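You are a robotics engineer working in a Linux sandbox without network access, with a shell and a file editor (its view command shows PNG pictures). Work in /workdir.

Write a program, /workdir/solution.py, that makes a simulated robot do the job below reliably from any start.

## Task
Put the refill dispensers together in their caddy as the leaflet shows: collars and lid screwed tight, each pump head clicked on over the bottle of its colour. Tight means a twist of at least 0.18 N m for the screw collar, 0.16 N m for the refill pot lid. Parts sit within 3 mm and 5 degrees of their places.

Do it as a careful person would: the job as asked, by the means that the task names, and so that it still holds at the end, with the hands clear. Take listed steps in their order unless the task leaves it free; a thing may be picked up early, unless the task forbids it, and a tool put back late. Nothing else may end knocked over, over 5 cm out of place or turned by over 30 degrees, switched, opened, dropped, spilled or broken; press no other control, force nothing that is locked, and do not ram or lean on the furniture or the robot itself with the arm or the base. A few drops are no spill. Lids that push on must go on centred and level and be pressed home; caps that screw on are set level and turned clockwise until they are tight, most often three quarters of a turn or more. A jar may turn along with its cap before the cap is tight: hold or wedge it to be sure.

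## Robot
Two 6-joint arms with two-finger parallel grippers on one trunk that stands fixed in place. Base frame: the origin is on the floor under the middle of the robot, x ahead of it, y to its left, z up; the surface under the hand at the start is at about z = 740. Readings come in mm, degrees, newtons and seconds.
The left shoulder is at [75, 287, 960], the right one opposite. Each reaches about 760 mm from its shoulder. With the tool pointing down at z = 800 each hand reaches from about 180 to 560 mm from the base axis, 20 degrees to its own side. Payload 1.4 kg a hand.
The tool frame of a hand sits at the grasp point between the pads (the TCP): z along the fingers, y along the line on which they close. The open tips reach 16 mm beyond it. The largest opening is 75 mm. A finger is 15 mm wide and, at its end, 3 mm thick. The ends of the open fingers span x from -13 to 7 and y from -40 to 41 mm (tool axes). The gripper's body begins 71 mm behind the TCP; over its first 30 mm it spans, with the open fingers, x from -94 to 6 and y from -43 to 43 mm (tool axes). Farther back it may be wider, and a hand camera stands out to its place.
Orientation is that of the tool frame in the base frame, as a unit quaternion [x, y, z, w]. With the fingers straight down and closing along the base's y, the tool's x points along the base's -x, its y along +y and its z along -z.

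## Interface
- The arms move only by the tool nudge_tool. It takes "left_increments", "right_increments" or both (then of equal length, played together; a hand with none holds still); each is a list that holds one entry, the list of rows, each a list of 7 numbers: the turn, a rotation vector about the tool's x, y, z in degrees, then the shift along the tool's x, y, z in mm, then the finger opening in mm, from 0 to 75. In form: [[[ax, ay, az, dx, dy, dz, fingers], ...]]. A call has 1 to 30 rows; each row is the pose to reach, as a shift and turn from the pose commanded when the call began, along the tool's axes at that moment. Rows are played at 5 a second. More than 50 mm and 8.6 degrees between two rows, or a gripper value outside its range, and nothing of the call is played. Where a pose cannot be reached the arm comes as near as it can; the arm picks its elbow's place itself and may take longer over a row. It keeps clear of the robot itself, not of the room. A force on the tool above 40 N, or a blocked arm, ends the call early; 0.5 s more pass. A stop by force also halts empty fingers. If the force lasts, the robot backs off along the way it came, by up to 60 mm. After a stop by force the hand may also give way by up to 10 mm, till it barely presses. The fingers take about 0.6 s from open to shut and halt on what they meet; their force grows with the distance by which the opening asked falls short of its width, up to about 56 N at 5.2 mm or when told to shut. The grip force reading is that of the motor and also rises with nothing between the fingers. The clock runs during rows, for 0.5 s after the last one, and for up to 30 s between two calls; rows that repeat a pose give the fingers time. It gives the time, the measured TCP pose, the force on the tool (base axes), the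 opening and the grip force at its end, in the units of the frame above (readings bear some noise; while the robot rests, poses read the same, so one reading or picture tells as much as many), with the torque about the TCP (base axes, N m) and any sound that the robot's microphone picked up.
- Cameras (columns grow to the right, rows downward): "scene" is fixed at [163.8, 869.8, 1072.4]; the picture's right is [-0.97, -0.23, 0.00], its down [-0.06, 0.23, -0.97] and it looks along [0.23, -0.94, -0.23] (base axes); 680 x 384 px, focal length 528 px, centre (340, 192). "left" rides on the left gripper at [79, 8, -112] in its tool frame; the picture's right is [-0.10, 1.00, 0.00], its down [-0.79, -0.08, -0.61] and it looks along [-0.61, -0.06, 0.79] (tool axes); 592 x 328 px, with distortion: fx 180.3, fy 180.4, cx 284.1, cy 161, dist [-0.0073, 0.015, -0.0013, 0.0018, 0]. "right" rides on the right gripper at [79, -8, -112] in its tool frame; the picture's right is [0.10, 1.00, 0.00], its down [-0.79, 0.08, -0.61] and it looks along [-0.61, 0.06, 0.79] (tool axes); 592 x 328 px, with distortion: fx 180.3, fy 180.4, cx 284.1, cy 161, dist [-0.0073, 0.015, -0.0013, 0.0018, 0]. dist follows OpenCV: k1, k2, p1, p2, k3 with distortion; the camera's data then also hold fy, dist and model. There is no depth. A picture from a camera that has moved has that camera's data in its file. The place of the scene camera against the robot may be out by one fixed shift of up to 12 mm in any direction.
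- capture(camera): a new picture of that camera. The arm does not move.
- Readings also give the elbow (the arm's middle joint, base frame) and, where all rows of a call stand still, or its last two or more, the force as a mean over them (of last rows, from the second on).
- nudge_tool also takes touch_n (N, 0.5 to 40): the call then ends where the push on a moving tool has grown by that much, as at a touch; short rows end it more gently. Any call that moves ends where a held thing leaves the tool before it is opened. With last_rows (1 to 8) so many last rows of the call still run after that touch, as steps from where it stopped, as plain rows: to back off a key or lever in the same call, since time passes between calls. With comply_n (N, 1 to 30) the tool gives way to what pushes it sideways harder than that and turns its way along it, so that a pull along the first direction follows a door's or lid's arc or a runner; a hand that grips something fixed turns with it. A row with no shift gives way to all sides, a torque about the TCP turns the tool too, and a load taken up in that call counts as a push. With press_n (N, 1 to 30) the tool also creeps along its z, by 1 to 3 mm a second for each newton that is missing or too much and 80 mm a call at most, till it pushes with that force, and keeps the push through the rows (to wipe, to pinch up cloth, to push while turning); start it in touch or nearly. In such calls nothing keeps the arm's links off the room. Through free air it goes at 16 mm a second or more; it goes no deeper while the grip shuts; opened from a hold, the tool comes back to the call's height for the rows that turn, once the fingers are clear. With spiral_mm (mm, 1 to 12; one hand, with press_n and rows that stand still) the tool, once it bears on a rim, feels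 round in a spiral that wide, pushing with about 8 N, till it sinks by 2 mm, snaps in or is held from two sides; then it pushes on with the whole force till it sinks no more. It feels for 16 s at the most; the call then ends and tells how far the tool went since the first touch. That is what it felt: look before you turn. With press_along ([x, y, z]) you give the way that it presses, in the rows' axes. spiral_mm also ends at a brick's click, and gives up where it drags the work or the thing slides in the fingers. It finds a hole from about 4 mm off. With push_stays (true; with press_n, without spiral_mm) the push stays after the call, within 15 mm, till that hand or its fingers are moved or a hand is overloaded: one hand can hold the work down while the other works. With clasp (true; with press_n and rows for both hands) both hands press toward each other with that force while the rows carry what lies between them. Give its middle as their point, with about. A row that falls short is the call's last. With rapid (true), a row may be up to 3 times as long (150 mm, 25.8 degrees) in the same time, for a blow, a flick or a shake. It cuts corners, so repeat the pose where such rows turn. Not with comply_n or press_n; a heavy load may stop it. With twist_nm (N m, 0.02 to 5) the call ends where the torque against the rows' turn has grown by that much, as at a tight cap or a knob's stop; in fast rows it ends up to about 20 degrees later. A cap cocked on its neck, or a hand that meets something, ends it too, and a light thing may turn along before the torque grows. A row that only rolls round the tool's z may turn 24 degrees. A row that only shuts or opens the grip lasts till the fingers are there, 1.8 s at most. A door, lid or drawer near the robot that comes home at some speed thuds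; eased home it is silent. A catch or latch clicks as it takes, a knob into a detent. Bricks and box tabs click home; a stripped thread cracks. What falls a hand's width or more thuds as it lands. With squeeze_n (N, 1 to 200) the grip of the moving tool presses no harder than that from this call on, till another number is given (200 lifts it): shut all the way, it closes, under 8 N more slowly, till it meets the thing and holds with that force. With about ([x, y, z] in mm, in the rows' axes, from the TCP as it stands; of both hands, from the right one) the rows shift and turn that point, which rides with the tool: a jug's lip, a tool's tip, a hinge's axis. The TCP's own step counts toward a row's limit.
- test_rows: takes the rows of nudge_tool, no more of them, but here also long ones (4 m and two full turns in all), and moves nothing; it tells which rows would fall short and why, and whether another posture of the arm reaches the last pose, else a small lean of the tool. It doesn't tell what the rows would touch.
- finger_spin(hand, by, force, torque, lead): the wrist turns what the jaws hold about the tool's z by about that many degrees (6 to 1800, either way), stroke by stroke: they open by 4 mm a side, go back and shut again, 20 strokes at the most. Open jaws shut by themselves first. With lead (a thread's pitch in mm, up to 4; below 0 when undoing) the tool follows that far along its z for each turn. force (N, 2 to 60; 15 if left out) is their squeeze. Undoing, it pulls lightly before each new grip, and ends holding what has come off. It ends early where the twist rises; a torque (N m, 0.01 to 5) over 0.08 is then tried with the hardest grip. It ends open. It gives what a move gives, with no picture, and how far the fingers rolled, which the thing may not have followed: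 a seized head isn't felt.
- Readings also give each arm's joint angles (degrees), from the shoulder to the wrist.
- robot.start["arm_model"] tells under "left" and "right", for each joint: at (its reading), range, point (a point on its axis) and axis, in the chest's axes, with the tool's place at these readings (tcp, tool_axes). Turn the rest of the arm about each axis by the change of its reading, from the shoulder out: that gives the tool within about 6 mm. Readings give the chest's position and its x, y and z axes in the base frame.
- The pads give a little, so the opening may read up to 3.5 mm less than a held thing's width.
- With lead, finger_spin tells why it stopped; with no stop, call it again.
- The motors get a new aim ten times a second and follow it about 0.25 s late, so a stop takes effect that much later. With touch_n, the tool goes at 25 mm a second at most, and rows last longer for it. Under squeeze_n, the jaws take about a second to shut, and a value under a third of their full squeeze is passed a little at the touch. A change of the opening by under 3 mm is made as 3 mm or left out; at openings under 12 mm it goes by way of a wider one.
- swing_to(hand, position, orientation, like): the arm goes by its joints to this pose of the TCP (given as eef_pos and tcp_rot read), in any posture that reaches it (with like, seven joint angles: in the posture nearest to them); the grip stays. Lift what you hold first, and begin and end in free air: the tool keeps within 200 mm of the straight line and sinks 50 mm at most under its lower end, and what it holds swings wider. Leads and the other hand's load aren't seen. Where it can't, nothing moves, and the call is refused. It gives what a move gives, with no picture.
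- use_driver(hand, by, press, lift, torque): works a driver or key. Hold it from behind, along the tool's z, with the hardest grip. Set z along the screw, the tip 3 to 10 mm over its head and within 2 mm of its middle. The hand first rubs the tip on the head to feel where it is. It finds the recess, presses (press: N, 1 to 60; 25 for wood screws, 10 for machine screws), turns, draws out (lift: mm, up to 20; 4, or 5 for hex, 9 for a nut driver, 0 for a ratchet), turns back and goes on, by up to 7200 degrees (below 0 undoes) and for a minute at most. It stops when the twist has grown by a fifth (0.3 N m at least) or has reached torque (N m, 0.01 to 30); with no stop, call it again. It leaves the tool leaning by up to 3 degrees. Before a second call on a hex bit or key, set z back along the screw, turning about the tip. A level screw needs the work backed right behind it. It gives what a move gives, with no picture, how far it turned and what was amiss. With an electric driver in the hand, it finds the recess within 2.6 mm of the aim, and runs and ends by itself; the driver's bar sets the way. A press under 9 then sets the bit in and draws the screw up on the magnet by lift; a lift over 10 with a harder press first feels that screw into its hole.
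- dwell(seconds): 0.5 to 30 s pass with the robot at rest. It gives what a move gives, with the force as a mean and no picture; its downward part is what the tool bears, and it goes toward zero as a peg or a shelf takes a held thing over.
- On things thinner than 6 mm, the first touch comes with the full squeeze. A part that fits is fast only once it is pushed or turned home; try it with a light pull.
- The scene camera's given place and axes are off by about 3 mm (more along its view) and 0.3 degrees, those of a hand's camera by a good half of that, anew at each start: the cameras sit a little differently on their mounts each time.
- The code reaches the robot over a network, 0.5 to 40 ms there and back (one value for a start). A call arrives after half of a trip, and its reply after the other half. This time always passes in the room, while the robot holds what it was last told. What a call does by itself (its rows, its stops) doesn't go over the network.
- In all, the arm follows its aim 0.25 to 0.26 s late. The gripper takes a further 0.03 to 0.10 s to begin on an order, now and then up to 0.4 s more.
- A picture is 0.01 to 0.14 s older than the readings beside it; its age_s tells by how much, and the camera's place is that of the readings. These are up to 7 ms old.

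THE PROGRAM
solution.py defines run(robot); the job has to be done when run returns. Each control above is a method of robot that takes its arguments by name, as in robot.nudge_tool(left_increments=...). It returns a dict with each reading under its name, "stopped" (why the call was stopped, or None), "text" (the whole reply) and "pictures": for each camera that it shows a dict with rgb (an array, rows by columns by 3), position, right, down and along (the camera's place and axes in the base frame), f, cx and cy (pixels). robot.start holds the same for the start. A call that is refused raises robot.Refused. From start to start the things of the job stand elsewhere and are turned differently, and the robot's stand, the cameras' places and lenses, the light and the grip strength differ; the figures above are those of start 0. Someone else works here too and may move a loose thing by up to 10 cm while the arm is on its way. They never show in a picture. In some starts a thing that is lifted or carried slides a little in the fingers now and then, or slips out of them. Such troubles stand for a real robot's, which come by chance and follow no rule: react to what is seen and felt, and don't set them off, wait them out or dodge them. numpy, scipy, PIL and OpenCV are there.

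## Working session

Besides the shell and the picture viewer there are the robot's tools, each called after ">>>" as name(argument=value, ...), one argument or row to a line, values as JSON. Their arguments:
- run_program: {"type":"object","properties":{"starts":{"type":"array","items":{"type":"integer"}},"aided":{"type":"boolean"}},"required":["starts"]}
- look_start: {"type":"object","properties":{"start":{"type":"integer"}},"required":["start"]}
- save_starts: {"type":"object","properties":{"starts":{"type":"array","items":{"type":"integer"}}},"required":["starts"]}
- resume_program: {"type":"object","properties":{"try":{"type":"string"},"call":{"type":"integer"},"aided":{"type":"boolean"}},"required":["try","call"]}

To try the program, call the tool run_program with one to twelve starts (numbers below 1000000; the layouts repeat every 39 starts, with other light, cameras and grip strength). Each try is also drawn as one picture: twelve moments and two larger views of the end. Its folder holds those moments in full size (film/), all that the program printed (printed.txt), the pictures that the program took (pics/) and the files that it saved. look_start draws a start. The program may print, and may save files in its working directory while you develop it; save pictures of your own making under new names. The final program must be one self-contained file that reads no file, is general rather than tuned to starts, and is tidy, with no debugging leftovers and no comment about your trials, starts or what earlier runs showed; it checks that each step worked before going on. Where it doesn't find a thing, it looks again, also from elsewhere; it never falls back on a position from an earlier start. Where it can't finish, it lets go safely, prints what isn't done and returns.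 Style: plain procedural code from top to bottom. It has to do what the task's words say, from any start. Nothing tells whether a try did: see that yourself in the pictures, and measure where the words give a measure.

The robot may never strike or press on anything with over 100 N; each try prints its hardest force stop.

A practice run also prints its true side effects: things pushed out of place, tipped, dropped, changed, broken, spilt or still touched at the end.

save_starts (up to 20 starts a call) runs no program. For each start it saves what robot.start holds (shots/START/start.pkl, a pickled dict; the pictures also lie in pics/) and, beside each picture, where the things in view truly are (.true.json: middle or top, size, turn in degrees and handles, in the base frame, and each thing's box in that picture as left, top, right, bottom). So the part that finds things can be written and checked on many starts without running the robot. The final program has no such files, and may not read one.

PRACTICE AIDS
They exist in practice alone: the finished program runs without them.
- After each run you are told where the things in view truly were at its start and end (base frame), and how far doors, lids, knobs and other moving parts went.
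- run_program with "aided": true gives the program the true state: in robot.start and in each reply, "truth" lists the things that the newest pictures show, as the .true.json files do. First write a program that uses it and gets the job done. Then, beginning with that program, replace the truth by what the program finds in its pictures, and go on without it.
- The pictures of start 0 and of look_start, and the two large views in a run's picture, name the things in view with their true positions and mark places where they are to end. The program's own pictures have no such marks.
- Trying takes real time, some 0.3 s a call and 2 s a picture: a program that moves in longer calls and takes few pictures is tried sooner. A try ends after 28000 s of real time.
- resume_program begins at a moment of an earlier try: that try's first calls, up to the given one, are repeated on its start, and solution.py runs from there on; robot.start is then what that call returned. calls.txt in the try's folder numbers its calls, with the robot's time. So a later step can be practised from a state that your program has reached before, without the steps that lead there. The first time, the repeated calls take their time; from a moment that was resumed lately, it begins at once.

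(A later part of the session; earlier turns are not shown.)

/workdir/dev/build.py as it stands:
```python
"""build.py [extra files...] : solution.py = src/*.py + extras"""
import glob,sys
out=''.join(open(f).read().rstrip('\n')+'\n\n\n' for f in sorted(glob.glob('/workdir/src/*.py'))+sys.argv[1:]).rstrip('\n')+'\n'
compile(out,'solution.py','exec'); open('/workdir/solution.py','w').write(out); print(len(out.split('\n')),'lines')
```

```bash
cd /workdir; python3 dev/build.py dev/dbg.py dev/x_full.py; python3 -c "import ast;ast.parse(open('solution.py').read())"; cat dev/dbg.py dev/x_full.py dev/x_res.py; cp -r src src_037
```

```text
2227 lines
import pickle, time
LOG=[]; TRUTH={}
class Spy:
    def __init__(s,robot): s.r=robot; s.start=robot.start; s.Refused=robot.Refused; s.note(robot.start)
    def note(s,r):
        for t in r.get('truth',[]) or []:
            k=t['name']
            if k in('pump insert','screw collar','pump head'):
                TRUTH[k]=[u for u in TRUTH.get(k,[]) if np.linalg.norm(np.subtract(u['centre'],t['centre']))>15]+[t]
            else: TRUTH[k]=[t]
    def __getattr__(s,name):
        def f(**k):
            r=getattr(s.r,name)(**k); s.note(r)
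            LOG.append(dict(call=name,args=k,**{a:({c:{u:v for u,v in p.items() if u!='rgb'} for c,p in b.items()} if a=='pictures' else b) for a,b in r.items()},things=[(t.number,t.kind,t.colour,None if t.T is None else t.T.copy(),t.held,t.seat) for t in S.things if t.kind in RESTS] if name=='capture' else None,q={h:S.q[h]+S.slack[h] for h in S.q},opening=dict(S.opening),n=len(LOG)+1)); return r
        return f
def dump(**k):
    pickle.dump(dict(start={k:v for k,v in S.robot.start.items() if k!='pictures'},log=LOG,errors=getattr(S,'errors',None),truth=TRUTH,**k),open('log.pkl','wb'))
def truth_pose(t):
    return pose([t['centre'][0],t['centre'][1],t['foot_top_z'][0]],rot_z(t['yaw']))
np.set_printoptions(precision=2, suppress=True, linewidth=200)
def checkpoint(tag=''):
    n=len(LOG)+getattr(S,'calls0',0); d={k:v for k,v in vars(S).items() if k not in('robot','reading')}; d['calls0']=n
    pickle.dump(d,open(f'state_{n}.pkl','wb')); print('== checkpoint',n,tag,round(time.process_time()))
def restore(robot,run,n):
    begin(Spy(robot)); vars(S).update(pickle.load(open(f'/workdir/runs/{run}/state_{n}.pkl','rb')))
    global NUMBERS; NUMBERS=itertools.count(1000)
import builtins, traceback
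_lines=[]
def print(*w):
    s=f'[{len(LOG)}] '+' '.join(str(x) for x in w).replace('np.float64','').replace('array','')
    open('full.txt','a').write(s+'\n')
    if not str(w[0]).startswith((' ','STEP','calib','==')): builtins.print(s[:200])
def note(*w):
    if w[0]=='STEP': checkpoint(w[1])
    print(*w)
    if w[0] in('  refit','  load','  shut','  seat') and LOG[-1].get('truth'):
        pass
_run=run
def run(robot):
    try: _run(Spy(robot))
    except Exception: print('CRASH',traceback.format_exc()[-900:]); builtins.print(traceback.format_exc()[-700:])
    finally: dump(things=S.things)
# resume at a STEP: dev/resume.txt lines "run n nsteps"
_achieve,_next_of=achieve,next_of
def run(robot):
    import re
    global achieve,next_of,begin
    opts=[]
    for line in open('/workdir/dev/resume.txt'):
        r,n,k=line.split(); n=int(n); st=pickle.load(open(f'/workdir/runs/{r}/state_{n}.pkl','rb'))
        d=sum(np.abs(np.delete(robot.start[h+'_joint angles'],2)-st['q'][h]).sum() for h in SIDE); opts.append((d,r,n,int(k)))
    d,r,n,k=min(opts)
    txt=open(f'/workdir/runs/{r}/full.txt').read(); name=re.findall(rf'checkpoint {n} (.*) \d+',txt)[-1]
    builtins.print('resume',r,n,name,round(d,1))
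    restore(robot,r,n); st=dict(on=False,k=k)
    begin=lambda robot:None
    def achieve(what,*a):
        st['on']|=what==name
        if not st['on'] or st['k']<=0: return True
        st['k']-=1; return _achieve(what,*a)
    def next_of(*a):
        try: return _next_of(*a)
        except ValueError: return None
    try: _run(None)
    except Exception: print('CRASH',traceback.format_exc()[-900:]); builtins.print(traceback.format_exc()[-700:])
    finally: dump(things=S.things)
```

>>> run_program(
  starts=[104,108,93,94,45,62,67,72,11,12,13,18],
  aided=true,
)

```text
start 104: the program ran to its end; ended at 1551 s after 790 calls; force stops 0; side effects: none; picture: runs/037_start104/film.png
truly, at the start (base frame, mm): bottle caddy middle [470.0, 69.0, 755.0], turned -26.0 degrees; cleanser dispenser middle [526.0, 265.0, 795.0], turned -99.0 degrees; pump insert middle [530.0, -135.0, 812.0], turned -90.0 degrees; toner dispenser middle [470.0, 415.0, 795.0], turned 144.0 degrees; pump insert middle [530.0, -205.0, 812.0], turned -90.0 degrees; lotion dispenser middle [471.0, 259.0, 795.0], turned 174.0 degrees; pump insert middle [530.0, -275.0, 812.0], turned -90.0 degrees; refill pot middle [434.0, 345.0, 776.0], turned -22.0 degrees; screw collar middle [460.0, -135.0, 756.0], turned -90.0 degrees; pump head middle [385.0, -192.0, 757.0], turned -9.0 degrees; screw collar middle [624.0, -180.0, 748.0], turned -145.0 degrees; pump head middle [430.0, -232.0, 757.0], turned -138.0 degrees; screw collar middle [625.0, -281.0, 748.0], turned 32.0 degrees; pump head middle [503.0, -353.0, 747.0], turned 6.0 degrees; refill pot lid middle [410.0, 282.0, 756.0], turned -85.0 degrees; bottle board middle [491.0, 336.0, 745.0], turned -99.0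 degrees
truly, at the end (base frame, mm): bottle caddy middle [298.0, -1.0, 755.0], turned 88.0 degrees; cleanser dispenser middle [295.0, -95.0, 795.0], turned -91.0 degrees; pump insert middle [295.0, -95.0, 816.0], turned -90.0 degrees; toner dispenser middle [297.0, -32.0, 795.0], turned -3.0 degrees; pump insert middle [297.0, -32.0, 816.0], turned -96.0 degrees; lotion dispenser middle [299.0, 29.0, 795.0], turned 87.0 degrees; pump insert middle [298.0, 29.0, 816.0], turned -65.0 degrees; refill pot middle [301.0, 92.0, 776.0], turned -93.0 degrees; screw collar middle [295.0, -95.0, 838.0], turned 136.0 degrees; pump head middle [304.0, -95.0, 871.0], turned 90.0 degrees; screw collar middle [297.0, -32.0, 838.0], turned 147.0 degrees; pump head middle [306.0, -32.0, 871.0], turned 87.0 degrees; screw collar middle [299.0, 29.0, 838.0], turned 33.0 degrees; pump head middle [307.0, 29.0, 871.0], turned 89.0 degrees; refill pot lid middle [301.0, 92.0, 801.0], turned 120.0 degrees; bottle board middle [491.0, 336.0, 745.0], turned -99.0 degrees
[790] All done.

start 108: the program ran to its end; ended at 1679 s after 867 calls; force stops 0; side effects: none; picture: runs/037_start108/film.png
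truly, at the start (base frame, mm): bottle caddy middle [502.0, -14.0, 755.0], turned -90.0 degrees; cleanser dispenser middle [494.0, 221.0, 795.0], turned 161.0 degrees; pump insert middle [530.0, -235.0, 812.0], turned -90.0 degrees; toner dispenser middle [501.0, 332.0, 795.0], turned 13.0 degrees; pump insert middle [530.0, -305.0, 812.0], turned -90.0 degrees; lotion dispenser middle [604.0, 194.0, 787.0], turned 40.0 degrees; pump insert middle [530.0, -375.0, 812.0], turned -90.0 degrees; refill pot middle [407.0, 228.0, 776.0], turned -149.0 degrees; screw collar middle [474.0, -224.0, 756.0], turned -91.0 degrees; pump head middle [397.0, -267.0, 757.0], turned 48.0 degrees; screw collar middle [472.0, -287.0, 756.0], turned -117.0 degrees; pump head middle [620.0, -291.0, 749.0], turned -60.0 degrees; screw collar middle [627.0, -372.0, 748.0], turned -2.0 degrees; pump head middle [346.0, -283.0, 749.0], turned 177.0 degrees; refill pot lid middle [410.0, 116.0, 748.0], turned 165.0 degrees; bottle board middle [465.0, 250.0, 745.0], turned -90.0 degrees
truly, at the end (base frame, mm): bottle caddy middle [315.0, -25.0, 755.0], turned 91.0 degrees; cleanser dispenser middle [317.0, -118.0, 795.0], turned -177.0 degrees; pump insert middle [314.0, 5.0, 816.0], turned -67.0 degrees; toner dispenser middle [316.0, -56.0, 795.0], turned -90.0 degrees; pump insert middle [316.0, -56.0, 816.0], turned -77.0 degrees; lotion dispenser middle [314.0, 6.0, 795.0], turned 0.0 degrees; pump insert middle [317.0, -119.0, 816.0], turned -77.0 degrees; refill pot middle [313.0, 68.0, 776.0], turned -90.0 degrees; screw collar middle [316.0, -56.0, 838.0], turned 117.0 degrees; pump head middle [325.0, -118.0, 871.0], turned 93.0 degrees; screw collar middle [317.0, -118.0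, 838.0], turned -89.0 degrees; pump head middle [324.0, -56.0, 871.0], turned 92.0 degrees; screw collar middle [314.0, 6.0, 838.0], turned 1.0 degrees; pump head middle [323.0, 5.0, 871.0], turned 91.0 degrees; refill pot lid middle [313.0, 68.0, 801.0], turned 81.0 degrees; pump board middle [465.0, -305.0, 789.0], turned -90.0 degrees
[736] the pink head on its bottle: the fingers shut to 17 mm instead of 35 mm
[746] the pink head on its bottle: it is not where it was
[867] All done.

start 93: the program ran to its end; ended at 1686 s after 850 calls; force stops 0; side effects: none; picture: runs/037_start93/film.png
truly, at the start (base frame, mm): bottle caddy middle [401.0, 36.0, 755.0], turned -16.0 degrees; cleanser dispenser middle [355.0, 243.0, 795.0], turned -102.0 degrees; pump insert middle [480.0, -185.0, 812.0], turned -90.0 degrees; toner dispenser middle [460.0, 365.0, 795.0], turned -90.0 degrees; pump insert middle [480.0, -255.0, 812.0], turned -90.0 degrees; lotion dispenser middle [572.0, 338.0, 787.0], turned -150.0 degrees; pump insert middle [480.0, -325.0, 812.0], turned -90.0 degrees; refill pot middle [341.0, 325.0, 776.0], turned -92.0 degrees; screw collar middle [429.0, -174.0, 756.0], turned -36.0 degrees; pump head middle [398.0, -333.0, 757.0], turned 146.0 degrees; screw collar middle [339.0, -347.0, 756.0], turned 79.0 degrees; pump head middle [560.0, -354.0, 749.0], turned 144.0 degrees; screw collar middle [428.0, -248.0, 756.0], turned 75.0 degrees; pump head middle [377.0, -187.0, 757.0], turned 24.0 degrees; refill pot lid middle [401.0, 320.0, 756.0], turned -92.0 degrees; bottle board middle [415.0, 300.0, 745.0], turned -90.0 degrees
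truly, at the end (base frame, mm): bottle caddy middle [318.0, 19.0, 755.0], turned 90.0 degrees; cleanser dispenser middle [317.0, -74.0, 795.0], turned -89.0 degrees; pump insert middle [317.0, 50.0, 816.0], turned -101.0 degrees; toner dispenser middle [318.0, -12.0, 795.0], turned 178.0 degrees; pump insert middle [317.0, -12.0, 816.0], turned -64.0 degrees; lotion dispenser middle [318.0, 50.0, 795.0], turned 90.0 degrees; pump insert middle [318.0, -74.0, 816.0], turned -39.0 degrees; refill pot middle [318.0, 112.0, 776.0], turned -92.0 degrees; screw collar middle [318.0, 50.0, 838.0], turned 172.0 degrees; pump head middle [327.0, -74.0, 871.0], turned 90.0 degrees; screw collar middle [317.0, -74.0, 838.0], turned 141.0 degrees; pump head middle [326.0, -12.0, 871.0], turned 91.0 degrees; screw collar middle [318.0, -12.0, 838.0], turned -93.0 degrees; pump head middle [326.0, 50.0, 871.0], turned 90.0 degrees; refill pot lid middle [318.0, 112.0, 801.0], turned 108.0 degrees; bottle board middle [415.0, 300.0, 745.0], turned -90.0 degrees
[610] the blue head on its bottle: the fingers shut to 17 mm instead of 35 mm
[850] All done.

start 94: the program ran to its end; ended at 1536 s after 805 calls; force stops 0; side effects: none; picture: runs/037_start94/film.png
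truly, at the start (base frame, mm): bottle caddy middle [432.0, 40.0, 755.0], turned 149.0 degrees; cleanser dispenser middle [441.0, 281.0, 795.0], turned 95.0 degrees; pump insert middle [480.0, -135.0, 812.0], turned -90.0 degrees; toner dispenser middle [460.0, 415.0, 795.0], turned -90.0 degrees; pump insert middle [480.0, -205.0, 812.0], turned -90.0 degrees; lotion dispenser middle [361.0, 323.0, 795.0], turned 161.0 degrees; pump insert middle [480.0, -275.0, 812.0], turned -90.0 degrees; refill pot middle [370.0, 390.0, 776.0], turned -90.0 degrees; screw collar middle [410.0, -135.0, 756.0], turned -90.0 degrees; pump head middle [554.0, -194.0, 749.0], turned -11.0 degrees; screw collar middle [435.0, -185.0, 756.0], turned 1.0 degrees; pump head middle [336.0, -260.0, 757.0], turned -112.0 degrees; screw collar middle [420.0, -259.0, 756.0], turned -121.0 degrees; pump head middle [267.0, -195.0, 747.0], turned -103.0 degrees; refill pot lid middle [563.0, 299.0, 748.0], turned -74.0 degrees; bottle board middle [415.0, 350.0, 745.0], turned -90.0 degrees
truly, at the end (base frame, mm): bottle caddy middle [301.0, 64.0, 755.0], turned 90.0 degrees; cleanser dispenser middle [301.0, -29.0, 795.0], turned 89.0 degrees; pump insert middle [302.0, 94.0, 816.0], turned -87.0 degrees; toner dispenser middle [301.0, 33.0, 795.0], turned 179.0 degrees; pump insert middle [301.0, 32.0, 816.0], turned -92.0 degrees; lotion dispenser middle [302.0, 95.0, 795.0], turned 89.0 degrees; pump insert middle [301.0, -30.0, 816.0], turned -75.0 degrees; refill pot middle [302.0, 157.0, 776.0], turned 178.0 degrees; screw collar middle [301.0, -29.0, 838.0], turned 132.0 degrees; pump head middle [310.0, -30.0, 871.0], turned 90.0 degrees; screw collar middle [302.0, 95.0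, 838.0], turned 42.0 degrees; pump head middle [309.0, 32.0, 871.0], turned 90.0 degrees; screw collar middle [301.0, 33.0, 838.0], turned -85.0 degrees; pump head middle [310.0, 94.0, 871.0], turned 89.0 degrees; refill pot lid middle [302.0, 157.0, 801.0], turned 178.0 degrees; bottle board middle [415.0, 350.0, 745.0], turned -90.0 degrees
[68] the caddy to a handy place: it is not where it was
[686] the lid on the pot: the hand does not get down to it
[805] All done.

start 45: the program ran to its end; ended at 1561 s after 808 calls; force stops 0; side effects: none; picture: runs/037_start45/film.png
truly, at the start (base frame, mm): bottle caddy middle [471.0, -49.0, 755.0], turned -161.0 degrees; cleanser dispenser middle [616.0, 164.0, 787.0], turned 87.0 degrees; pump insert middle [527.0, -225.0, 812.0], turned -89.0 degrees; toner dispenser middle [488.0, 334.0, 795.0], turned -94.0 degrees; pump insert middle [528.0, -295.0, 812.0], turned -89.0 degrees; lotion dispenser middle [522.0, 215.0, 795.0], turned -144.0 degrees; pump insert middle [529.0, -365.0, 812.0], turned -89.0 degrees; refill pot middle [420.0, 290.0, 776.0], turned -90.0 degrees; screw collar middle [417.0, -217.0, 756.0], turned -28.0 degrees; pump head middle [438.0, -296.0, 757.0], turned -61.0 degrees; screw collar middle [385.0, -379.0, 756.0], turned 0.0 degrees; pump head middle [619.0, -314.0, 749.0], turned 57.0 degrees; screw collar middle [457.0, -345.0, 756.0], turned 32.0 degrees; pump head middle [366.0, -285.0, 757.0], turned -138.0 degrees; refill pot lid middle [431.0, 220.0, 756.0], turned -41.0 degrees; pump board middle [463.0, -296.0, 789.0], turned -89.0 degrees
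truly, at the end (base frame, mm): bottle caddy middle [309.0, -13.0, 755.0], turned 90.0 degrees; cleanser dispenser middle [309.0, -106.0, 795.0], turned 0.0 degrees; pump insert middle [309.0, -106.0, 816.0], turned -98.0 degrees; toner dispenser middle [309.0, -44.0, 795.0], turned 179.0 degrees; pump insert middle [308.0, 18.0, 816.0], turned -79.0 degrees; lotion dispenser middle [309.0, 18.0, 795.0], turned 179.0 degrees; pump insert middle [309.0, -44.0, 816.0], turned -64.0 degrees; refill pot middle [309.0, 80.0, 776.0], turned -2.0 degrees; screw collar middle [309.0, -44.0, 838.0], turned -101.0 degrees; pump head middle [317.0, -106.0, 871.0], turned 91.0 degrees; screw collar middle [309.0, -106.0, 838.0], turned 16.0 degrees; pump head middle [317.0, -43.0, 871.0], turned 91.0 degrees; screw collar middle [309.0, 18.0, 838.0], turned 34.0 degrees; pump head middle [316.0, 18.0, 871.0], turned 89.0 degrees; refill pot lid middle [309.0, 80.0, 801.0], turned 178.0 degrees; pump board middle [463.0, -296.0, 789.0], turned -89.0 degrees
[716] the lid on the pot: the hand does not get down to it
[808] All done.

start 62: the program ran to its end; ended at 1531 s after 782 calls; force stops 0; side effects: none; picture: runs/037_start62/film.png
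truly, at the start (base frame, mm): bottle caddy middle [476.0, 43.0, 755.0], turned 23.0 degrees; cleanser dispenser middle [501.0, 290.0, 795.0], turned 23.0 degrees; pump insert middle [530.0, -135.0, 812.0], turned -90.0 degrees; toner dispenser middle [512.0, 430.0, 795.0], turned -90.0 degrees; pump insert middle [530.0, -205.0, 812.0], turned -90.0 degrees; lotion dispenser middle [576.0, 220.0, 787.0], turned -136.0 degrees; pump insert middle [530.0, -275.0, 812.0], turned -90.0 degrees; refill pot middle [408.0, 349.0, 776.0], turned 119.0 degrees; screw collar middle [484.0, -139.0, 756.0], turned -49.0 degrees; pump head middle [397.0, -205.0, 757.0], turned -90.0 degrees; screw collar middle [460.0, -205.0, 756.0], turned -90.0 degrees; pump head middle [628.0, -288.0, 749.0], turned 82.0 degrees; screw collar middle [467.0, -300.0, 756.0], turned -127.0 degrees; pump head middle [397.0, -135.0, 757.0], turned -90.0 degrees; refill pot lid middle [589.0, 389.0, 748.0], turned 49.0 degrees; bottle board middle [467.0, 365.0, 745.0], turned -90.0 degrees
truly, at the end (base frame, mm): bottle caddy middle [310.0, -15.0, 755.0], turned 79.0 degrees; cleanser dispenser middle [291.0, -106.0, 795.0], turned -12.0 degrees; pump insert middle [291.0, -106.0, 816.0], turned -103.0 degrees; toner dispenser middle [304.0, -45.0, 795.0], turned 168.0 degrees; pump insert middle [304.0, -46.0, 816.0], turned -103.0 degrees; lotion dispenser middle [316.0, 15.0, 795.0], turned 169.0 degrees; pump insert middle [316.0, 14.0, 816.0], turned -100.0 degrees; refill pot middle [328.0, 76.0, 776.0], turned 77.0 degrees; screw collar middle [316.0, 15.0, 838.0], turned -49.0 degrees; pump head middle [300.0, -108.0, 871.0], turned 79.0 degrees; screw collar middle [291.0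, -106.0, 838.0], turned 129.0 degrees; pump head middle [313.0, -47.0, 871.0], turned 79.0 degrees; screw collar middle [304.0, -45.0, 838.0], turned -58.0 degrees; pump head middle [324.0, 13.0, 871.0], turned 78.0 degrees; refill pot lid middle [328.0, 76.0, 801.0], turned -94.0 degrees; bottle board middle [466.0, 365.0, 745.0], turned -90.0 degrees
[602] the blue head on its bottle: the fingers shut to 17 mm instead of 35 mm
[782] All done.

start 67: the program ran to its end; ended at 1586 s after 825 calls; force stops 0; side effects: none; picture: runs/037_start67/film.png
truly, at the start (base frame, mm): bottle caddy middle [453.0, 1.0, 755.0], turned -156.0 degrees; cleanser dispenser middle [510.0, 235.0, 795.0], turned -90.0 degrees; pump insert middle [530.0, -185.0, 812.0], turned -90.0 degrees; toner dispenser middle [510.0, 365.0, 795.0], turned -90.0 degrees; pump insert middle [530.0, -255.0, 812.0], turned -90.0 degrees; lotion dispenser middle [607.0, 175.0, 787.0], turned 176.0 degrees; pump insert middle [530.0, -325.0, 812.0], turned -90.0 degrees; refill pot middle [420.0, 340.0, 776.0], turned -90.0 degrees; screw collar middle [485.0, -160.0, 756.0], turned 40.0 degrees; pump head middle [390.0, -313.0, 757.0], turned 138.0 degrees; screw collar middle [472.0, -229.0, 756.0], turned 95.0 degrees; pump head middle [626.0, -219.0, 749.0], turned 162.0 degrees; screw collar middle [621.0, -329.0, 748.0], turned -139.0 degrees; pump head middle [558.0, -122.0, 749.0], turned -167.0 degrees; refill pot lid middle [403.0, 225.0, 756.0], turned 127.0 degrees; pump board middle [465.0, -255.0, 789.0], turned -90.0 degrees
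truly, at the end (base frame, mm): bottle caddy middle [314.0, 15.0, 755.0], turned 88.0 degrees; cleanser dispenser middle [311.0, -78.0, 795.0], turned -94.0 degrees; pump insert middle [311.0, -78.0, 816.0], turned -94.0 degrees; toner dispenser middle [313.0, -16.0, 795.0], turned 178.0 degrees; pump insert middle [314.0, -16.0, 816.0], turned -103.0 degrees; lotion dispenser middle [315.0, 46.0, 795.0], turned 86.0 degrees; pump insert middle [315.0, 46.0, 816.0], turned -79.0 degrees; refill pot middle [318.0, 108.0, 776.0], turned 176.0 degrees; screw collar middle [313.0, -16.0, 838.0], turned 45.0 degrees; pump head middle [319.0, -79.0, 871.0], turned 87.0 degrees; screw collar middle [311.0, -78.0, 838.0], turned -76.0 degrees; pump head middle [322.0, -16.0, 871.0], turned 89.0 degrees; screw collar middle [315.0, 46.0, 838.0], turned -137.0 degrees; pump head middle [324.0, 46.0, 871.0], turned 87.0 degrees; refill pot lid middle [318.0, 108.0, 801.0], turned 35.0 degrees; bottle board middle [465.0, 300.0, 745.0], turned -90.0 degrees
[825] All done.

start 72: the program ran to its end; ended at 1483 s after 762 calls; force stops 0; side effects: none; picture: runs/037_start72/film.png
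truly, at the start (base frame, mm): bottle caddy middle [462.0, -34.0, 755.0], turned -9.0 degrees; cleanser dispenser middle [529.0, 219.0, 795.0], turned 89.0 degrees; pump insert middle [517.0, -194.0, 812.0], turned -89.0 degrees; toner dispenser middle [482.0, 375.0, 795.0], turned 129.0 degrees; pump insert middle [518.0, -264.0, 812.0], turned -89.0 degrees; lotion dispenser middle [612.0, 322.0, 787.0], turned 142.0 degrees; pump insert middle [520.0, -334.0, 812.0], turned -89.0 degrees; refill pot middle [398.0, 260.0, 776.0], turned 30.0 degrees; screw collar middle [470.0, -169.0, 756.0], turned -62.0 degrees; pump head middle [620.0, -286.0, 749.0], turned -17.0 degrees; screw collar middle [404.0, -246.0, 756.0], turned 179.0 degrees; pump head middle [391.0, -311.0, 757.0], turned -5.0 degrees; screw collar middle [591.0, -212.0, 748.0], turned 153.0 degrees; pump head middle [398.0, -135.0, 749.0], turned 7.0 degrees; refill pot lid middle [592.0, 194.0, 748.0], turned -174.0 degrees; pump board middle [453.0, -265.0, 789.0], turned -89.0 degrees
truly, at the end (base frame, mm): bottle caddy middle [339.0, 9.0, 755.0], turned 80.0 degrees; cleanser dispenser middle [323.0, -83.0, 795.0], turned 79.0 degrees; pump insert middle [323.0, -83.0, 816.0], turned -92.0 degrees; toner dispenser middle [333.0, -21.0, 795.0], turned -10.0 degrees; pump insert middle [333.0, -22.0, 816.0], turned -85.0 degrees; lotion dispenser middle [344.0, 39.0, 795.0], turned 81.0 degrees; pump insert middle [344.0, 39.0, 816.0], turned -76.0 degrees; refill pot middle [354.0, 101.0, 776.0], turned -11.0 degrees; screw collar middle [333.0, -21.0, 838.0], turned 138.0 degrees; pump head middle [331.0, -84.0, 871.0], turned 82.0 degrees; screw collar middle [323.0, -83.0, 838.0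], turned 174.0 degrees; pump head middle [342.0, -23.0, 871.0], turned 80.0 degrees; screw collar middle [344.0, 39.0, 838.0], turned 140.0 degrees; pump head middle [352.0, 38.0, 871.0], turned 81.0 degrees; refill pot lid middle [354.0, 101.0, 801.0], turned -47.0 degrees; pump board middle [453.0, -265.0, 789.0], turned -89.0 degrees
[741] the lid on the pot: the caddy is not where it was
[762] All done.

start 11: the program ran to its end; ended at 1467 s after 780 calls; force stops 0; side effects: none; picture: runs/037_start11/film.png
truly, at the start (base frame, mm): bottle caddy middle [396.0, 42.0, 755.0], turned -155.0 degrees; cleanser dispenser middle [537.0, 223.0, 787.0], turned -15.0 degrees; pump insert middle [480.0, -135.0, 812.0], turned -90.0 degrees; toner dispenser middle [460.0, 415.0, 795.0], turned -90.0 degrees; pump insert middle [480.0, -205.0, 812.0], turned -90.0 degrees; lotion dispenser middle [564.0, 366.0, 787.0], turned -177.0 degrees; pump insert middle [480.0, -275.0, 812.0], turned -90.0 degrees; refill pot middle [370.0, 390.0, 776.0], turned -90.0 degrees; screw collar middle [410.0, -135.0, 756.0], turned -90.0 degrees; pump head middle [561.0, -301.0, 749.0], turned -1.0 degrees; screw collar middle [410.0, -205.0, 756.0], turned -90.0 degrees; pump head middle [342.0, -219.0, 757.0], turned -70.0 degrees; screw collar middle [352.0, -299.0, 756.0], turned 137.0 degrees; pump head middle [294.0, -211.0, 749.0], turned -173.0 degrees; refill pot lid middle [438.0, 304.0, 756.0], turned 111.0 degrees; pump board middle [415.0, -205.0, 789.0], turned -90.0 degrees
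truly, at the end (base frame, mm): bottle caddy middle [325.0, 53.0, 755.0], turned 89.0 degrees; cleanser dispenser middle [323.0, -40.0, 795.0], turned -3.0 degrees; pump insert middle [322.0, -41.0, 816.0], turned -109.0 degrees; toner dispenser middle [324.0, 22.0, 795.0], turned 177.0 degrees; pump insert middle [324.0, 21.0, 816.0], turned -89.0 degrees; lotion dispenser middle [326.0, 84.0, 795.0], turned 87.0 degrees; pump insert middle [325.0, 83.0, 816.0], turned -62.0 degrees; refill pot middle [327.0, 146.0, 776.0], turned 177.0 degrees; screw collar middle [324.0, 22.0, 838.0], turned 128.0 degrees; pump head middle [331.0, -41.0, 871.0], turned 89.0 degrees; screw collar middle [326.0, 84.0, 838.0], turned -57.0 degrees; pump head middle [332.0, 21.0, 871.0], turned 88.0 degrees; screw collar middle [323.0, -40.0, 838.0], turned -167.0 degrees; pump head middle [334.0, 83.0, 871.0], turned 88.0 degrees; refill pot lid middle [327.0, 146.0, 801.0], turned -45.0 degrees; bottle board middle [415.0, 350.0, 745.0], turned -90.0 degrees
[605] the pink head on its bottle: the fingers shut to 0 mm instead of 35 mm
[780] All done.

start 12: the program ran to its end; ended at 1509 s after 830 calls; force stops 0; side effects: none; picture: runs/037_start12/film.png
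truly, at the start (base frame, mm): bottle caddy middle [414.0, 81.0, 755.0], turned 76.0 degrees; cleanser dispenser middle [522.0, 359.0, 787.0], turned 134.0 degrees; pump insert middle [430.0, -135.0, 812.0], turned -90.0 degrees; toner dispenser middle [410.0, 415.0, 795.0], turned -90.0 degrees; pump insert middle [430.0, -205.0, 812.0], turned -90.0 degrees; lotion dispenser middle [422.0, 323.0, 795.0], turned 127.0 degrees; pump insert middle [430.0, -275.0, 812.0], turned -90.0 degrees; refill pot middle [307.0, 337.0, 776.0], turned 176.0 degrees; screw collar middle [360.0, -135.0, 756.0], turned -90.0 degrees; pump head middle [516.0, -291.0, 749.0], turned -68.0 degrees; screw collar middle [359.0, -299.0, 756.0], turned 30.0 degrees; pump head middle [336.0, -239.0, 757.0], turned -172.0 degrees; screw collar middle [300.0, -171.0, 756.0], turned 37.0 degrees; pump head middle [306.0, -122.0, 757.0], turned -81.0 degrees; refill pot lid middle [343.0, 277.0, 756.0], turned 79.0 degrees; pump board middle [365.0, -205.0, 789.0], turned -90.0 degrees
truly, at the end (base frame, mm): bottle caddy middle [308.0, 70.0, 755.0], turned 88.0 degrees; cleanser dispenser middle [305.0, -23.0, 795.0], turned 87.0 degrees; pump insert middle [305.0, -22.0, 816.0], turned -101.0 degrees; toner dispenser middle [308.0, 39.0, 795.0], turned 178.0 degrees; pump insert middle [308.0, 39.0, 816.0], turned -74.0 degrees; lotion dispenser middle [310.0, 101.0, 795.0], turned -1.0 degrees; pump insert middle [310.0, 101.0, 816.0], turned -57.0 degrees; refill pot middle [312.0, 163.0, 776.0], turned 176.0 degrees; screw collar middle [308.0, 39.0, 838.0], turned -91.0 degrees; pump head middle [314.0, -22.0, 871.0], turned 89.0 degrees; screw collar middle [310.0, 101.0,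 838.0], turned -85.0 degrees; pump head middle [316.0, 39.0, 871.0], turned 90.0 degrees; screw collar middle [305.0, -23.0, 838.0], turned 19.0 degrees; pump head middle [318.0, 100.0, 871.0], turned 89.0 degrees; refill pot lid middle [312.0, 163.0, 801.0], turned -22.0 degrees; bottle board middle [365.0, 350.0, 745.0], turned -90.0 degrees
[830] All done.

start 13: the program ran to its end; ended at 1347 s after 708 calls; force stops 0; side effects: none; picture: runs/037_start13/film.png
truly, at the start (base frame, mm): bottle caddy middle [421.0, -12.0, 755.0], turned 52.0 degrees; cleanser dispenser middle [560.0, 244.0, 787.0], turned -139.0 degrees; pump insert middle [480.0, -235.0, 812.0], turned -90.0 degrees; toner dispenser middle [460.0, 315.0, 795.0], turned -90.0 degrees; pump insert middle [480.0, -305.0, 812.0], turned -90.0 degrees; lotion dispenser middle [372.0, 184.0, 795.0], turned -144.0 degrees; pump insert middle [480.0, -375.0, 812.0], turned -90.0 degrees; refill pot middle [345.0, 290.0, 777.0], turned -114.0 degrees; screw collar middle [377.0, -225.0, 756.0], turned -1.0 degrees; pump head middle [343.0, -353.0, 757.0], turned 43.0 degrees; screw collar middle [577.0, -348.0, 748.0], turned -79.0 degrees; pump head middle [563.0, -278.0, 749.0], turned 120.0 degrees; screw collar middle [412.0, -285.0, 756.0], turned 7.0 degrees; pump head middle [329.0, -239.0, 757.0], turned 175.0 degrees; refill pot lid middle [445.0, 169.0, 756.0], turned -46.0 degrees; bottle board middle [415.0, 250.0, 745.0], turned -90.0 degrees
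truly, at the end (base frame, mm): bottle caddy middle [320.0, -22.0, 755.0], turned 80.0 degrees; cleanser dispenser middle [304.0, -113.0, 795.0], turned 169.0 degrees; pump insert middle [304.0, -114.0, 816.0], turned -102.0 degrees; toner dispenser middle [314.0, -52.0, 795.0], turned 170.0 degrees; pump insert middle [325.0, 9.0, 816.0], turned -84.0 degrees; lotion dispenser middle [325.0, 9.0, 795.0], turned 170.0 degrees; pump insert middle [314.0, -53.0, 816.0], turned -74.0 degrees; refill pot middle [336.0, 70.0, 776.0], turned 168.0 degrees; screw collar middle [304.0, -113.0, 838.0], turned -83.0 degrees; pump head middle [312.0, -115.0, 871.0], turned 81.0 degrees; screw collar middle [325.0, 9.0, 838.0], turned -138.0 degrees; pump head middle [322.0, -54.0, 871.0], turned 80.0 degrees; screw collar middle [314.0, -52.0, 838.0], turned -144.0 degrees; pump head middle [334.0, 8.0, 871.0], turned 79.0 degrees; refill pot lid middle [336.0, 70.0, 801.0], turned -126.0 degrees; pump board middle [415.0, -305.0, 789.0], turned -90.0 degrees
[708] All done.

start 18: the program ran to its end; ended at 1844 s after 953 calls; force stops 0; side effects: none; picture: runs/037_start18/film.png
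truly, at the start (base frame, mm): bottle caddy middle [458.0, 9.0, 755.0], turned -26.0 degrees; cleanser dispenser middle [474.0, 212.0, 795.0], turned 41.0 degrees; pump insert middle [529.0, -212.0, 812.0], turned -90.0 degrees; toner dispenser middle [527.0, 295.0, 796.0], turned 35.0 degrees; pump insert middle [530.0, -282.0, 812.0], turned -90.0 degrees; lotion dispenser middle [595.0, 287.0, 787.0], turned -129.0 degrees; pump insert middle [530.0, -352.0, 812.0], turned -90.0 degrees; refill pot middle [594.0, 161.0, 768.0], turned -125.0 degrees; screw collar middle [477.0, -189.0, 756.0], turned 31.0 degrees; pump head middle [395.0, -299.0, 757.0], turned -105.0 degrees; screw collar middle [619.0, -308.0, 748.0], turned 45.0 degrees; pump head middle [377.0, -346.0, 757.0], turned -104.0 degrees; screw collar middle [447.0, -344.0, 756.0], turned 13.0 degrees; pump head middle [518.0, -423.0, 749.0], turned 150.0 degrees; refill pot lid middle [388.0, 254.0, 756.0], turned 79.0 degrees; bottle board middle [457.0, 238.0, 745.0], turned -91.0 degrees
truly, at the end (base frame, mm): bottle caddy middle [332.0, -9.0, 755.0], turned 80.0 degrees; cleanser dispenser middle [316.0, -101.0, 795.0], turned 79.0 degrees; pump insert middle [315.0, -101.0, 816.0], turned -98.0 degrees; toner dispenser middle [327.0, -40.0, 795.0], turned -101.0 degrees; pump insert middle [327.0, -40.0, 816.0], turned -90.0 degrees; lotion dispenser middle [337.0, 22.0, 795.0], turned 169.0 degrees; pump insert middle [337.0, 22.0, 816.0], turned -79.0 degrees; refill pot middle [348.0, 82.0, 776.0], turned 78.0 degrees; screw collar middle [327.0, -40.0, 838.0], turned -141.0 degrees; pump head middle [324.0, -103.0, 871.0], turned 80.0 degrees; screw collar middle [337.0, 22.0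, 838.0], turned -10.0 degrees; pump head middle [335.0, -41.0, 871.0], turned 80.0 degrees; screw collar middle [316.0, -101.0, 838.0], turned 83.0 degrees; pump head middle [346.0, 20.0, 871.0], turned 80.0 degrees; refill pot lid middle [348.0, 82.0, 801.0], turned -34.0 degrees; bottle board middle [425.0, 244.0, 745.0], turned -102.0 degrees
[345] the pink bottle into its pocket: it does not go in
[953] All done.
```

```bash
cd /workdir; cat src/10_geometry.py src/40_motion.py
```

```text
"""Puts the refill dispensers together in their caddy.

Lengths are in mm and angles in degrees; poses are 4 x 4 matrices in the base frame.
"""
import functools
import itertools
from types import SimpleNamespace

import cv2
import numpy as np
from scipy.linalg import block_diag
from scipy.spatial.transform import Rotation

TABLE = 740.0
UP = np.array([0.0, 0.0, 1.0])
SIDE = {"left": 1.0, "right": -1.0}
JOINT_RANGE = np.array([[-148, 173], [-88, 118], [29, 175], [-88, 88], [2, 178], [-118, 118]], float)
TOOL_DOWN = np.diag([-1.0, 1.0, -1.0])
BACKLASH = np.array([0.12, 0.0, 0.0, 0.0, 0.05, 0.0])
FRICTION = np.array([0.14, 0.35, 0.17, 0.22, 0.22, 0.18])  # degrees by which a moving joint trails
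STIFFNESS = np.array([1.35, 1.35, 1.35, 0.175, 0.175, 0.175])  # N m a degree
WRIST_TO_TCP = np.array([-44.0, 0.0, -166.3])

S = SimpleNamespace()  # the robot, its readings and calibration, and what is known of the things


class Mishap(Exception):
    """A step has not gone as planned."""


def note(*words):
    pass


# ---------------------------------------------------------------- geometry and kinematics

def rot_x(a):
    c, s = np.cos(np.radians(a)), np.sin(np.radians(a))
    return np.array([[1, 0, 0], [0, c, -s], [0, s, c]])


def rot_y(a):
    c, s = np.cos(np.radians(a)), np.sin(np.radians(a))
    return np.array([[c, 0, s], [0, 1, 0], [-s, 0, c]])


def rot_z(a):
    c, s = np.cos(np.radians(a)), np.sin(np.radians(a))
    return np.array([[c, -s, 0], [s, c, 0], [0, 0, 1]])


def rot(vector):
    return cv2.Rodrigues(np.radians(np.asarray(vector, float)))[0]


def rot_vector(R):
    return Rotation.from_matrix(R).as_rotvec(degrees=True)


def pose(position, R=np.eye(3)):
    T = np.eye(4)
    T[:3, :3], T[:3, 3] = R, position
    return T


def inverse(T):
    return pose(-T[:3, 3] @ T[:3, :3], T[:3, :3].T)


def apply(T, points):
    return np.asarray(points, float) @ T[:3, :3].T + T[:3, 3]


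def moved(T, step):
    """T shifted by step[:3] and turned about its own origin by step[3:], along the outer axes."""
    return pose(T[:3, 3] + step[:3], rot(step[3:]) @ T[:3, :3])


def difference(A, B):
    """The step that takes B to A."""
    return np.r_[A[:3, 3] - B[:3, 3], rot_vector(A[:3, :3] @ B[:3, :3].T)]


def raised(T, height):
    return pose(T[:3, 3] + UP * height, T[:3, :3])


def turned(T, centre, vector):
    R = rot(vector)
    return pose(centre + R @ (T[:3, 3] - centre), R @ T[:3, :3])


def unit(v):
    return v / np.maximum(np.linalg.norm(v, axis=-1, keepdims=True), 1e-9)


def wrap(angle, period=360.0):
    return (angle + period / 2) % period - period / 2


def bearing(v):
    return np.degrees(np.arctan2(v[1], v[0]))


def heading(angle):
    return rot_z(angle)[:, 0]


def tilt_of(T):
    return np.degrees(np.arccos(np.clip(T[2, 2], -1, 1)))


def tool_axes(yaw, pitch=0.0, roll=0.0):
    """Fingers down with the camera behind them as seen along yaw; pitch swings them forward."""
    return rot_z(yaw) @ rot_y(-pitch) @ rot_x(roll) @ TOOL_DOWN


def shoulder(hand):
    return np.array([60.0, 300.0 * SIDE[hand], 960.0])


def arm_chain(hand, q):
    """The tool's pose, and a point on each joint's axis with the direction of that axis."""
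    s = SIDE[hand]
    R1 = rot_z(-s * q[0])
    R2 = R1 @ rot_y(q[1])
    R3 = R2 @ rot_y(q[2] - 90)
    R4 = R3 @ rot_y(q[3] - 90)
    R5 = R4 @ rot_x(s * (q[4] - 90))
    R6 = R5 @ rot_z(s * q[5])
    points = np.cumsum([shoulder(hand), R1 @ [20, 0, 0], R2 @ [0, 0, 264], R3 @ [245, 0, 60],
                        R4 @ [0, 0, -74], [0, 0, 0]], axis=0)
    axes = np.array([-s * UP, R1[:, 1], R1[:, 1], R1[:, 1], s * R4[:, 0], s * R5[:, 2]])
    return pose(points[5] + R6 @ WRIST_TO_TCP, R6 @ TOOL_DOWN), points, axes


def forward(hand, q):
    return arm_chain(hand, q)[0]


def jacobian(hand, q, point=None):
    """The step of the tool, or of a point that rides with it, for one degree of each joint."""
    T, points, axes = arm_chain(hand, q)
    lever = (T[:3, 3] if point is None else point) - points
    return np.vstack([np.radians(np.cross(axes, lever)).T, axes.T])


def joints_for(hand, T):
    """The joint angles for a tool pose, or None where it is too far away."""
    s = SIDE[hand]
    R6 = T[:3, :3] @ TOOL_DOWN
    wrist = T[:3, 3] - R6 @ WRIST_TO_TCP - shoulder(hand)
    azimuth = bearing(wrist)
    M = rot_z(-azimuth) @ R6
    pitch = np.arctan2(M[0, 2], M[2, 2])
    x = np.hypot(wrist[0], wrist[1]) - 20 + 74 * np.sin(pitch)
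    z = wrist[2] + 74 * np.cos(pitch)
    upper, fore = 264.0, np.hypot(245, 60)
    cosine = (x * x + z * z - upper ** 2 - fore ** 2) / (2 * upper * fore)
    if abs(cosine) > 1:
        return None
    bend = np.arccos(cosine)
    lift = np.arctan2(x, z) - np.arctan2(fore * np.sin(bend), upper + fore * cosine)
    elbow = bend + np.arctan2(60, 245)
    q = np.degrees([0, lift, elbow, pitch - lift - elbow + np.pi,
                    np.pi / 2 - s * np.arcsin(np.clip(M[1, 2], -1, 1)), s * np.arctan2(M[1, 0], M[1, 1])])
    q[0] = -s * azimuth
    return q


def sag(q):
    """How far the wrist gives way under the hand's weight."""
    return np.array([0, 0, 0, np.sin(np.radians(q[1:4].sum())), 0.35 * np.cos(np.radians(q[4])), 0])


def tool_at(hand, q):
    """Where the tool truly is at these joint readings."""
    return S.stand[hand] @ forward(hand, q + sag(q) + S.zero[hand]) @ S.flange[hand]


def joints_at(hand, T):
    """The joint readings at which the tool truly is at this pose, or None."""
    q = joints_for(hand, inverse(S.stand[hand]) @ T @ inverse(S.flange[hand]))
    return None if q is None else q - S.zero[hand] - sag(q - S.zero[hand])


def joint_room(q):
    """How many degrees the joint nearest to its end has left."""
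    return -90.0 if q is None else min((q - JOINT_RANGE[:, 0]).min(), (JOINT_RANGE[:, 1] - q).min())


# ---------------------------------------------------------------- moving

def read_pose(reply, hand):
    return pose(reply[hand + "_eef_pos"], Rotation.from_quat(reply[hand + "_tcp_rot"]).as_matrix())


def take(reply):
    """Keeps a reply's readings, and follows on which side of its backlash each joint lies."""
    S.reading = reply
    for hand in SIDE:
        q = np.delete(reply[hand + "_joint angles"], 2)
        J = jacobian(hand, q)
        weighted = J.T * [0.15, 0.15, 0.15, 0.6, 0.6, 0.6]
        q = q + np.linalg.solve(weighted @ J + np.eye(6), weighted @ difference(read_pose(reply, hand), forward(hand, q)))
        S.slack[hand] = np.clip(S.slack[hand] - (q - S.q.get(hand, q)), -BACKLASH, BACKLASH)
        S.q[hand] = q
    return reply


def call(control, **arguments):
    try:
        return take(getattr(S.robot, control)(**arguments))
    except S.robot.Refused as refusal:
        raise Mishap(f"the robot has refused: {refusal}") from None


def tool(hand):
    return tool_at(hand, S.q[hand] + S.slack[hand])


def aim(hand):
    return tool_at(hand, S.aim[hand])


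def width(hand):
    return S.reading[hand + "_width"]


def filled(hand, joints, shift=46.0, turn=8.2):
    """The joints from the aim on, with rows put in where a step is longer than this."""
    rows = [S.aim[hand]]
    for q in joints:
        step = difference(forward(hand, q), forward(hand, rows[-1]))
        count = int(max(np.linalg.norm(step[:3]) / shift, np.linalg.norm(step[3:]) / turn)) + 1
        rows += list(np.linspace(rows[-1], q, count + 1)[1:])
    return rows[1:]


def aim_here(hand):
    """Sets the robot's command, which is not known exactly after a call that ended early, to where the arm is."""
    S.aim[hand] = S.q[hand]
    T = forward(hand, S.aim[hand])
    call("swing_to", hand=hand, position=T[:3, 3].tolist(), orientation=Rotation.from_matrix(T[:3, :3]).as_quat().tolist(),
         like=S.reading[hand + "_joint angles"])
    note("  aim here", difference(forward(hand, S.q[hand]), T), width(hand))


def play(hand, joints, opening=None, wait=0, **options):
    """Runs the arm through a list of joint readings; tells whether a twist that was asked for stopped it.

    The fingers go to their opening after so many rows as wait says.
    """
    joints, before = filled(hand, joints), S.opening[hand]
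    S.opening[hand] = before if opening is None else float(opening)
    openings = [before] * wait + [S.opening[hand]] * len(joints)
    for first in range(0, len(joints), 30):
        back = inverse(forward(hand, S.aim[hand]))
        steps = [back @ forward(hand, q) for q in joints[first:first + 30]]
        rows = [[*rot_vector(D[:3, :3]).tolist(), *D[:3, 3].tolist(), fingers] for D, fingers in zip(steps, openings[first:])]
        reply = call("nudge_tool", **{hand + "_increments": [rows]}, **options)
        S.aim[hand] = joints[first:first + 30][-1]
        if reply["stopped"] or "out of reach" in reply["text"]:
            aim_here(hand)
            if not reply["stopped"]:
                raise Mishap("the arm has fallen short")
        if S.holding[hand] and width(hand) < 3:
            raise Mishap("it has slipped out of the fingers")
        if reply["stopped"] and "twist_nm" not in options:
            raise Mishap("the arm has been stopped")
        if reply["stopped"]:
            return True
    return False


def check_way(hand):
    """Makes sure that the hand, which should have moved through free air, is not held up."""
    lag = difference(forward(hand, S.q[hand]), forward(hand, S.aim[hand] - S.load[hand]))[:3]
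    if np.linalg.norm(lag) > 10 and np.linalg.norm(S.reading[hand + "_wrist_force"]) > 7.5:
        raise Mishap("something is in the way")


def eased(count):
    """Shares of a way that begins and ends gently."""
    t = np.arange(1, count + 1) / count
    return t - 0.7 * np.sin(2 * np.pi * t) / (2 * np.pi)


def straight(hand, A, B, pace=30.0):
    """The joints along a straight way at up to pace mm a row, or None where it leaves the reach."""
    step = difference(B, A)
    count = int(np.ceil(1.7 * max(np.linalg.norm(step[:3]) / pace, np.linalg.norm(step[3:]) / 7.0, 0.1)))
    joints = [joints_at(hand, moved(A, share * step)) for share in eased(count)]
    return joints if min(map(joint_room, joints)) > np.clip(joint_room(joints_at(hand, A)) - 0.5, -1.8, 0) else None


def sweep(hand, a, b):
    """The joints from a to b, each turning evenly."""
    poses = [forward(hand, a + share * (b - a)) for share in np.linspace(0, 1, 7)]
    steps = np.array([difference(B, A) for A, B in zip(poses, poses[1:])])
    rows = max(np.linalg.norm(steps[:, :3], axis=1).max() / 44, np.linalg.norm(steps[:, 3:], axis=1).max() / 8, 0.1)
    return [a + share * (b - a) for share in eased(int(np.ceil(1.7 * 6 * rows)))]


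def go(hand, T, opening=None, pace=30.0, **options):
    joints = straight(hand, aim(hand), T, pace)
    if joints is None:
        raise Mishap("a pose is out of reach")
    return play(hand, joints + joints[-1:], opening, **options)


def set_fingers(hand, opening, **options):
    return play(hand, [S.aim[hand]] * 2, opening, **options)


def look(hand):
    lens = S.robot.capture(camera=hand)["pictures"][hand]
    for holder, thing in S.holding.items():
        if thing is not None:
            thing.T = tool(holder) @ thing.held
    return make_view(hand, lens, S.q[hand] + S.slack[hand], width(hand))


def begin(robot):
    S.robot, S.q, S.wood, S.things, S.working, S.front_known = robot, {}, {}, [], None, False
    S.slack = {hand: np.zeros(6) for hand in SIDE}
    S.load = {hand: np.zeros(6) for hand in SIDE}
    S.zero = {hand: np.zeros(6) for hand in SIDE}
    S.stand = {hand: np.eye(4) for hand in SIDE}
    S.flange = {hand: np.eye(4) for hand in SIDE}
    S.holding = {hand: None for hand in SIDE}
    take(robot.start)
    S.aim = dict(S.q)
    S.opening = {hand: 75.0 for hand in SIDE}


def lead_for(hand, q, force, point):
    """By how many degrees the aim has to lead the soft joints for a force at a point of the tool."""
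    J = jacobian(hand, q + S.zero[hand], apply(forward(hand, q + S.zero[hand]), point))
    return np.degrees(J[:3].T @ force) / 1000 / STIFFNESS


def creep(hand, T, pace=4.0, bias=0.0):
    """A slow straight move from where the tool is, with friction and load made up for."""
    way = straight(hand, tool(hand), T, pace)
    if way is None:
        raise Mishap("a pose is out of reach")
    extra = (FRICTION + BACKLASH) * np.tanh((way[-1] - S.q[hand] - S.slack[hand]) / 0.12) + S.load[hand] + bias
    play(hand, [q + extra for q in way + way[-1:]])
    check_way(hand)


def settle(hand, T, tolerance=0.7, point=np.zeros(3), tries=7):
    """Creeps till a point that rides with the tool lies where pose T puts it; gives the miss."""
    bias = np.zeros(6)
    for attempt in range(tries + 1):
        miss = np.linalg.norm((apply(tool(hand), point) - apply(T, point)) * [1, 1, 0.5])
        if miss < tolerance or attempt == tries or attempt > 3 and miss > 3:
            return miss
        creep(hand, T, bias=bias)
        bias = np.clip(bias + 0.6 * (joints_at(hand, T) - S.q[hand] - S.slack[hand]), -0.5, 0.5)


def shift(hand, vector, pace=30.0, **options):
    """Moves the aim, and with it the tool, by a vector."""
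    T = aim(hand)
    return go(hand, pose(T[:3, 3] + vector, T[:3, :3]), pace=pace, **options)
```

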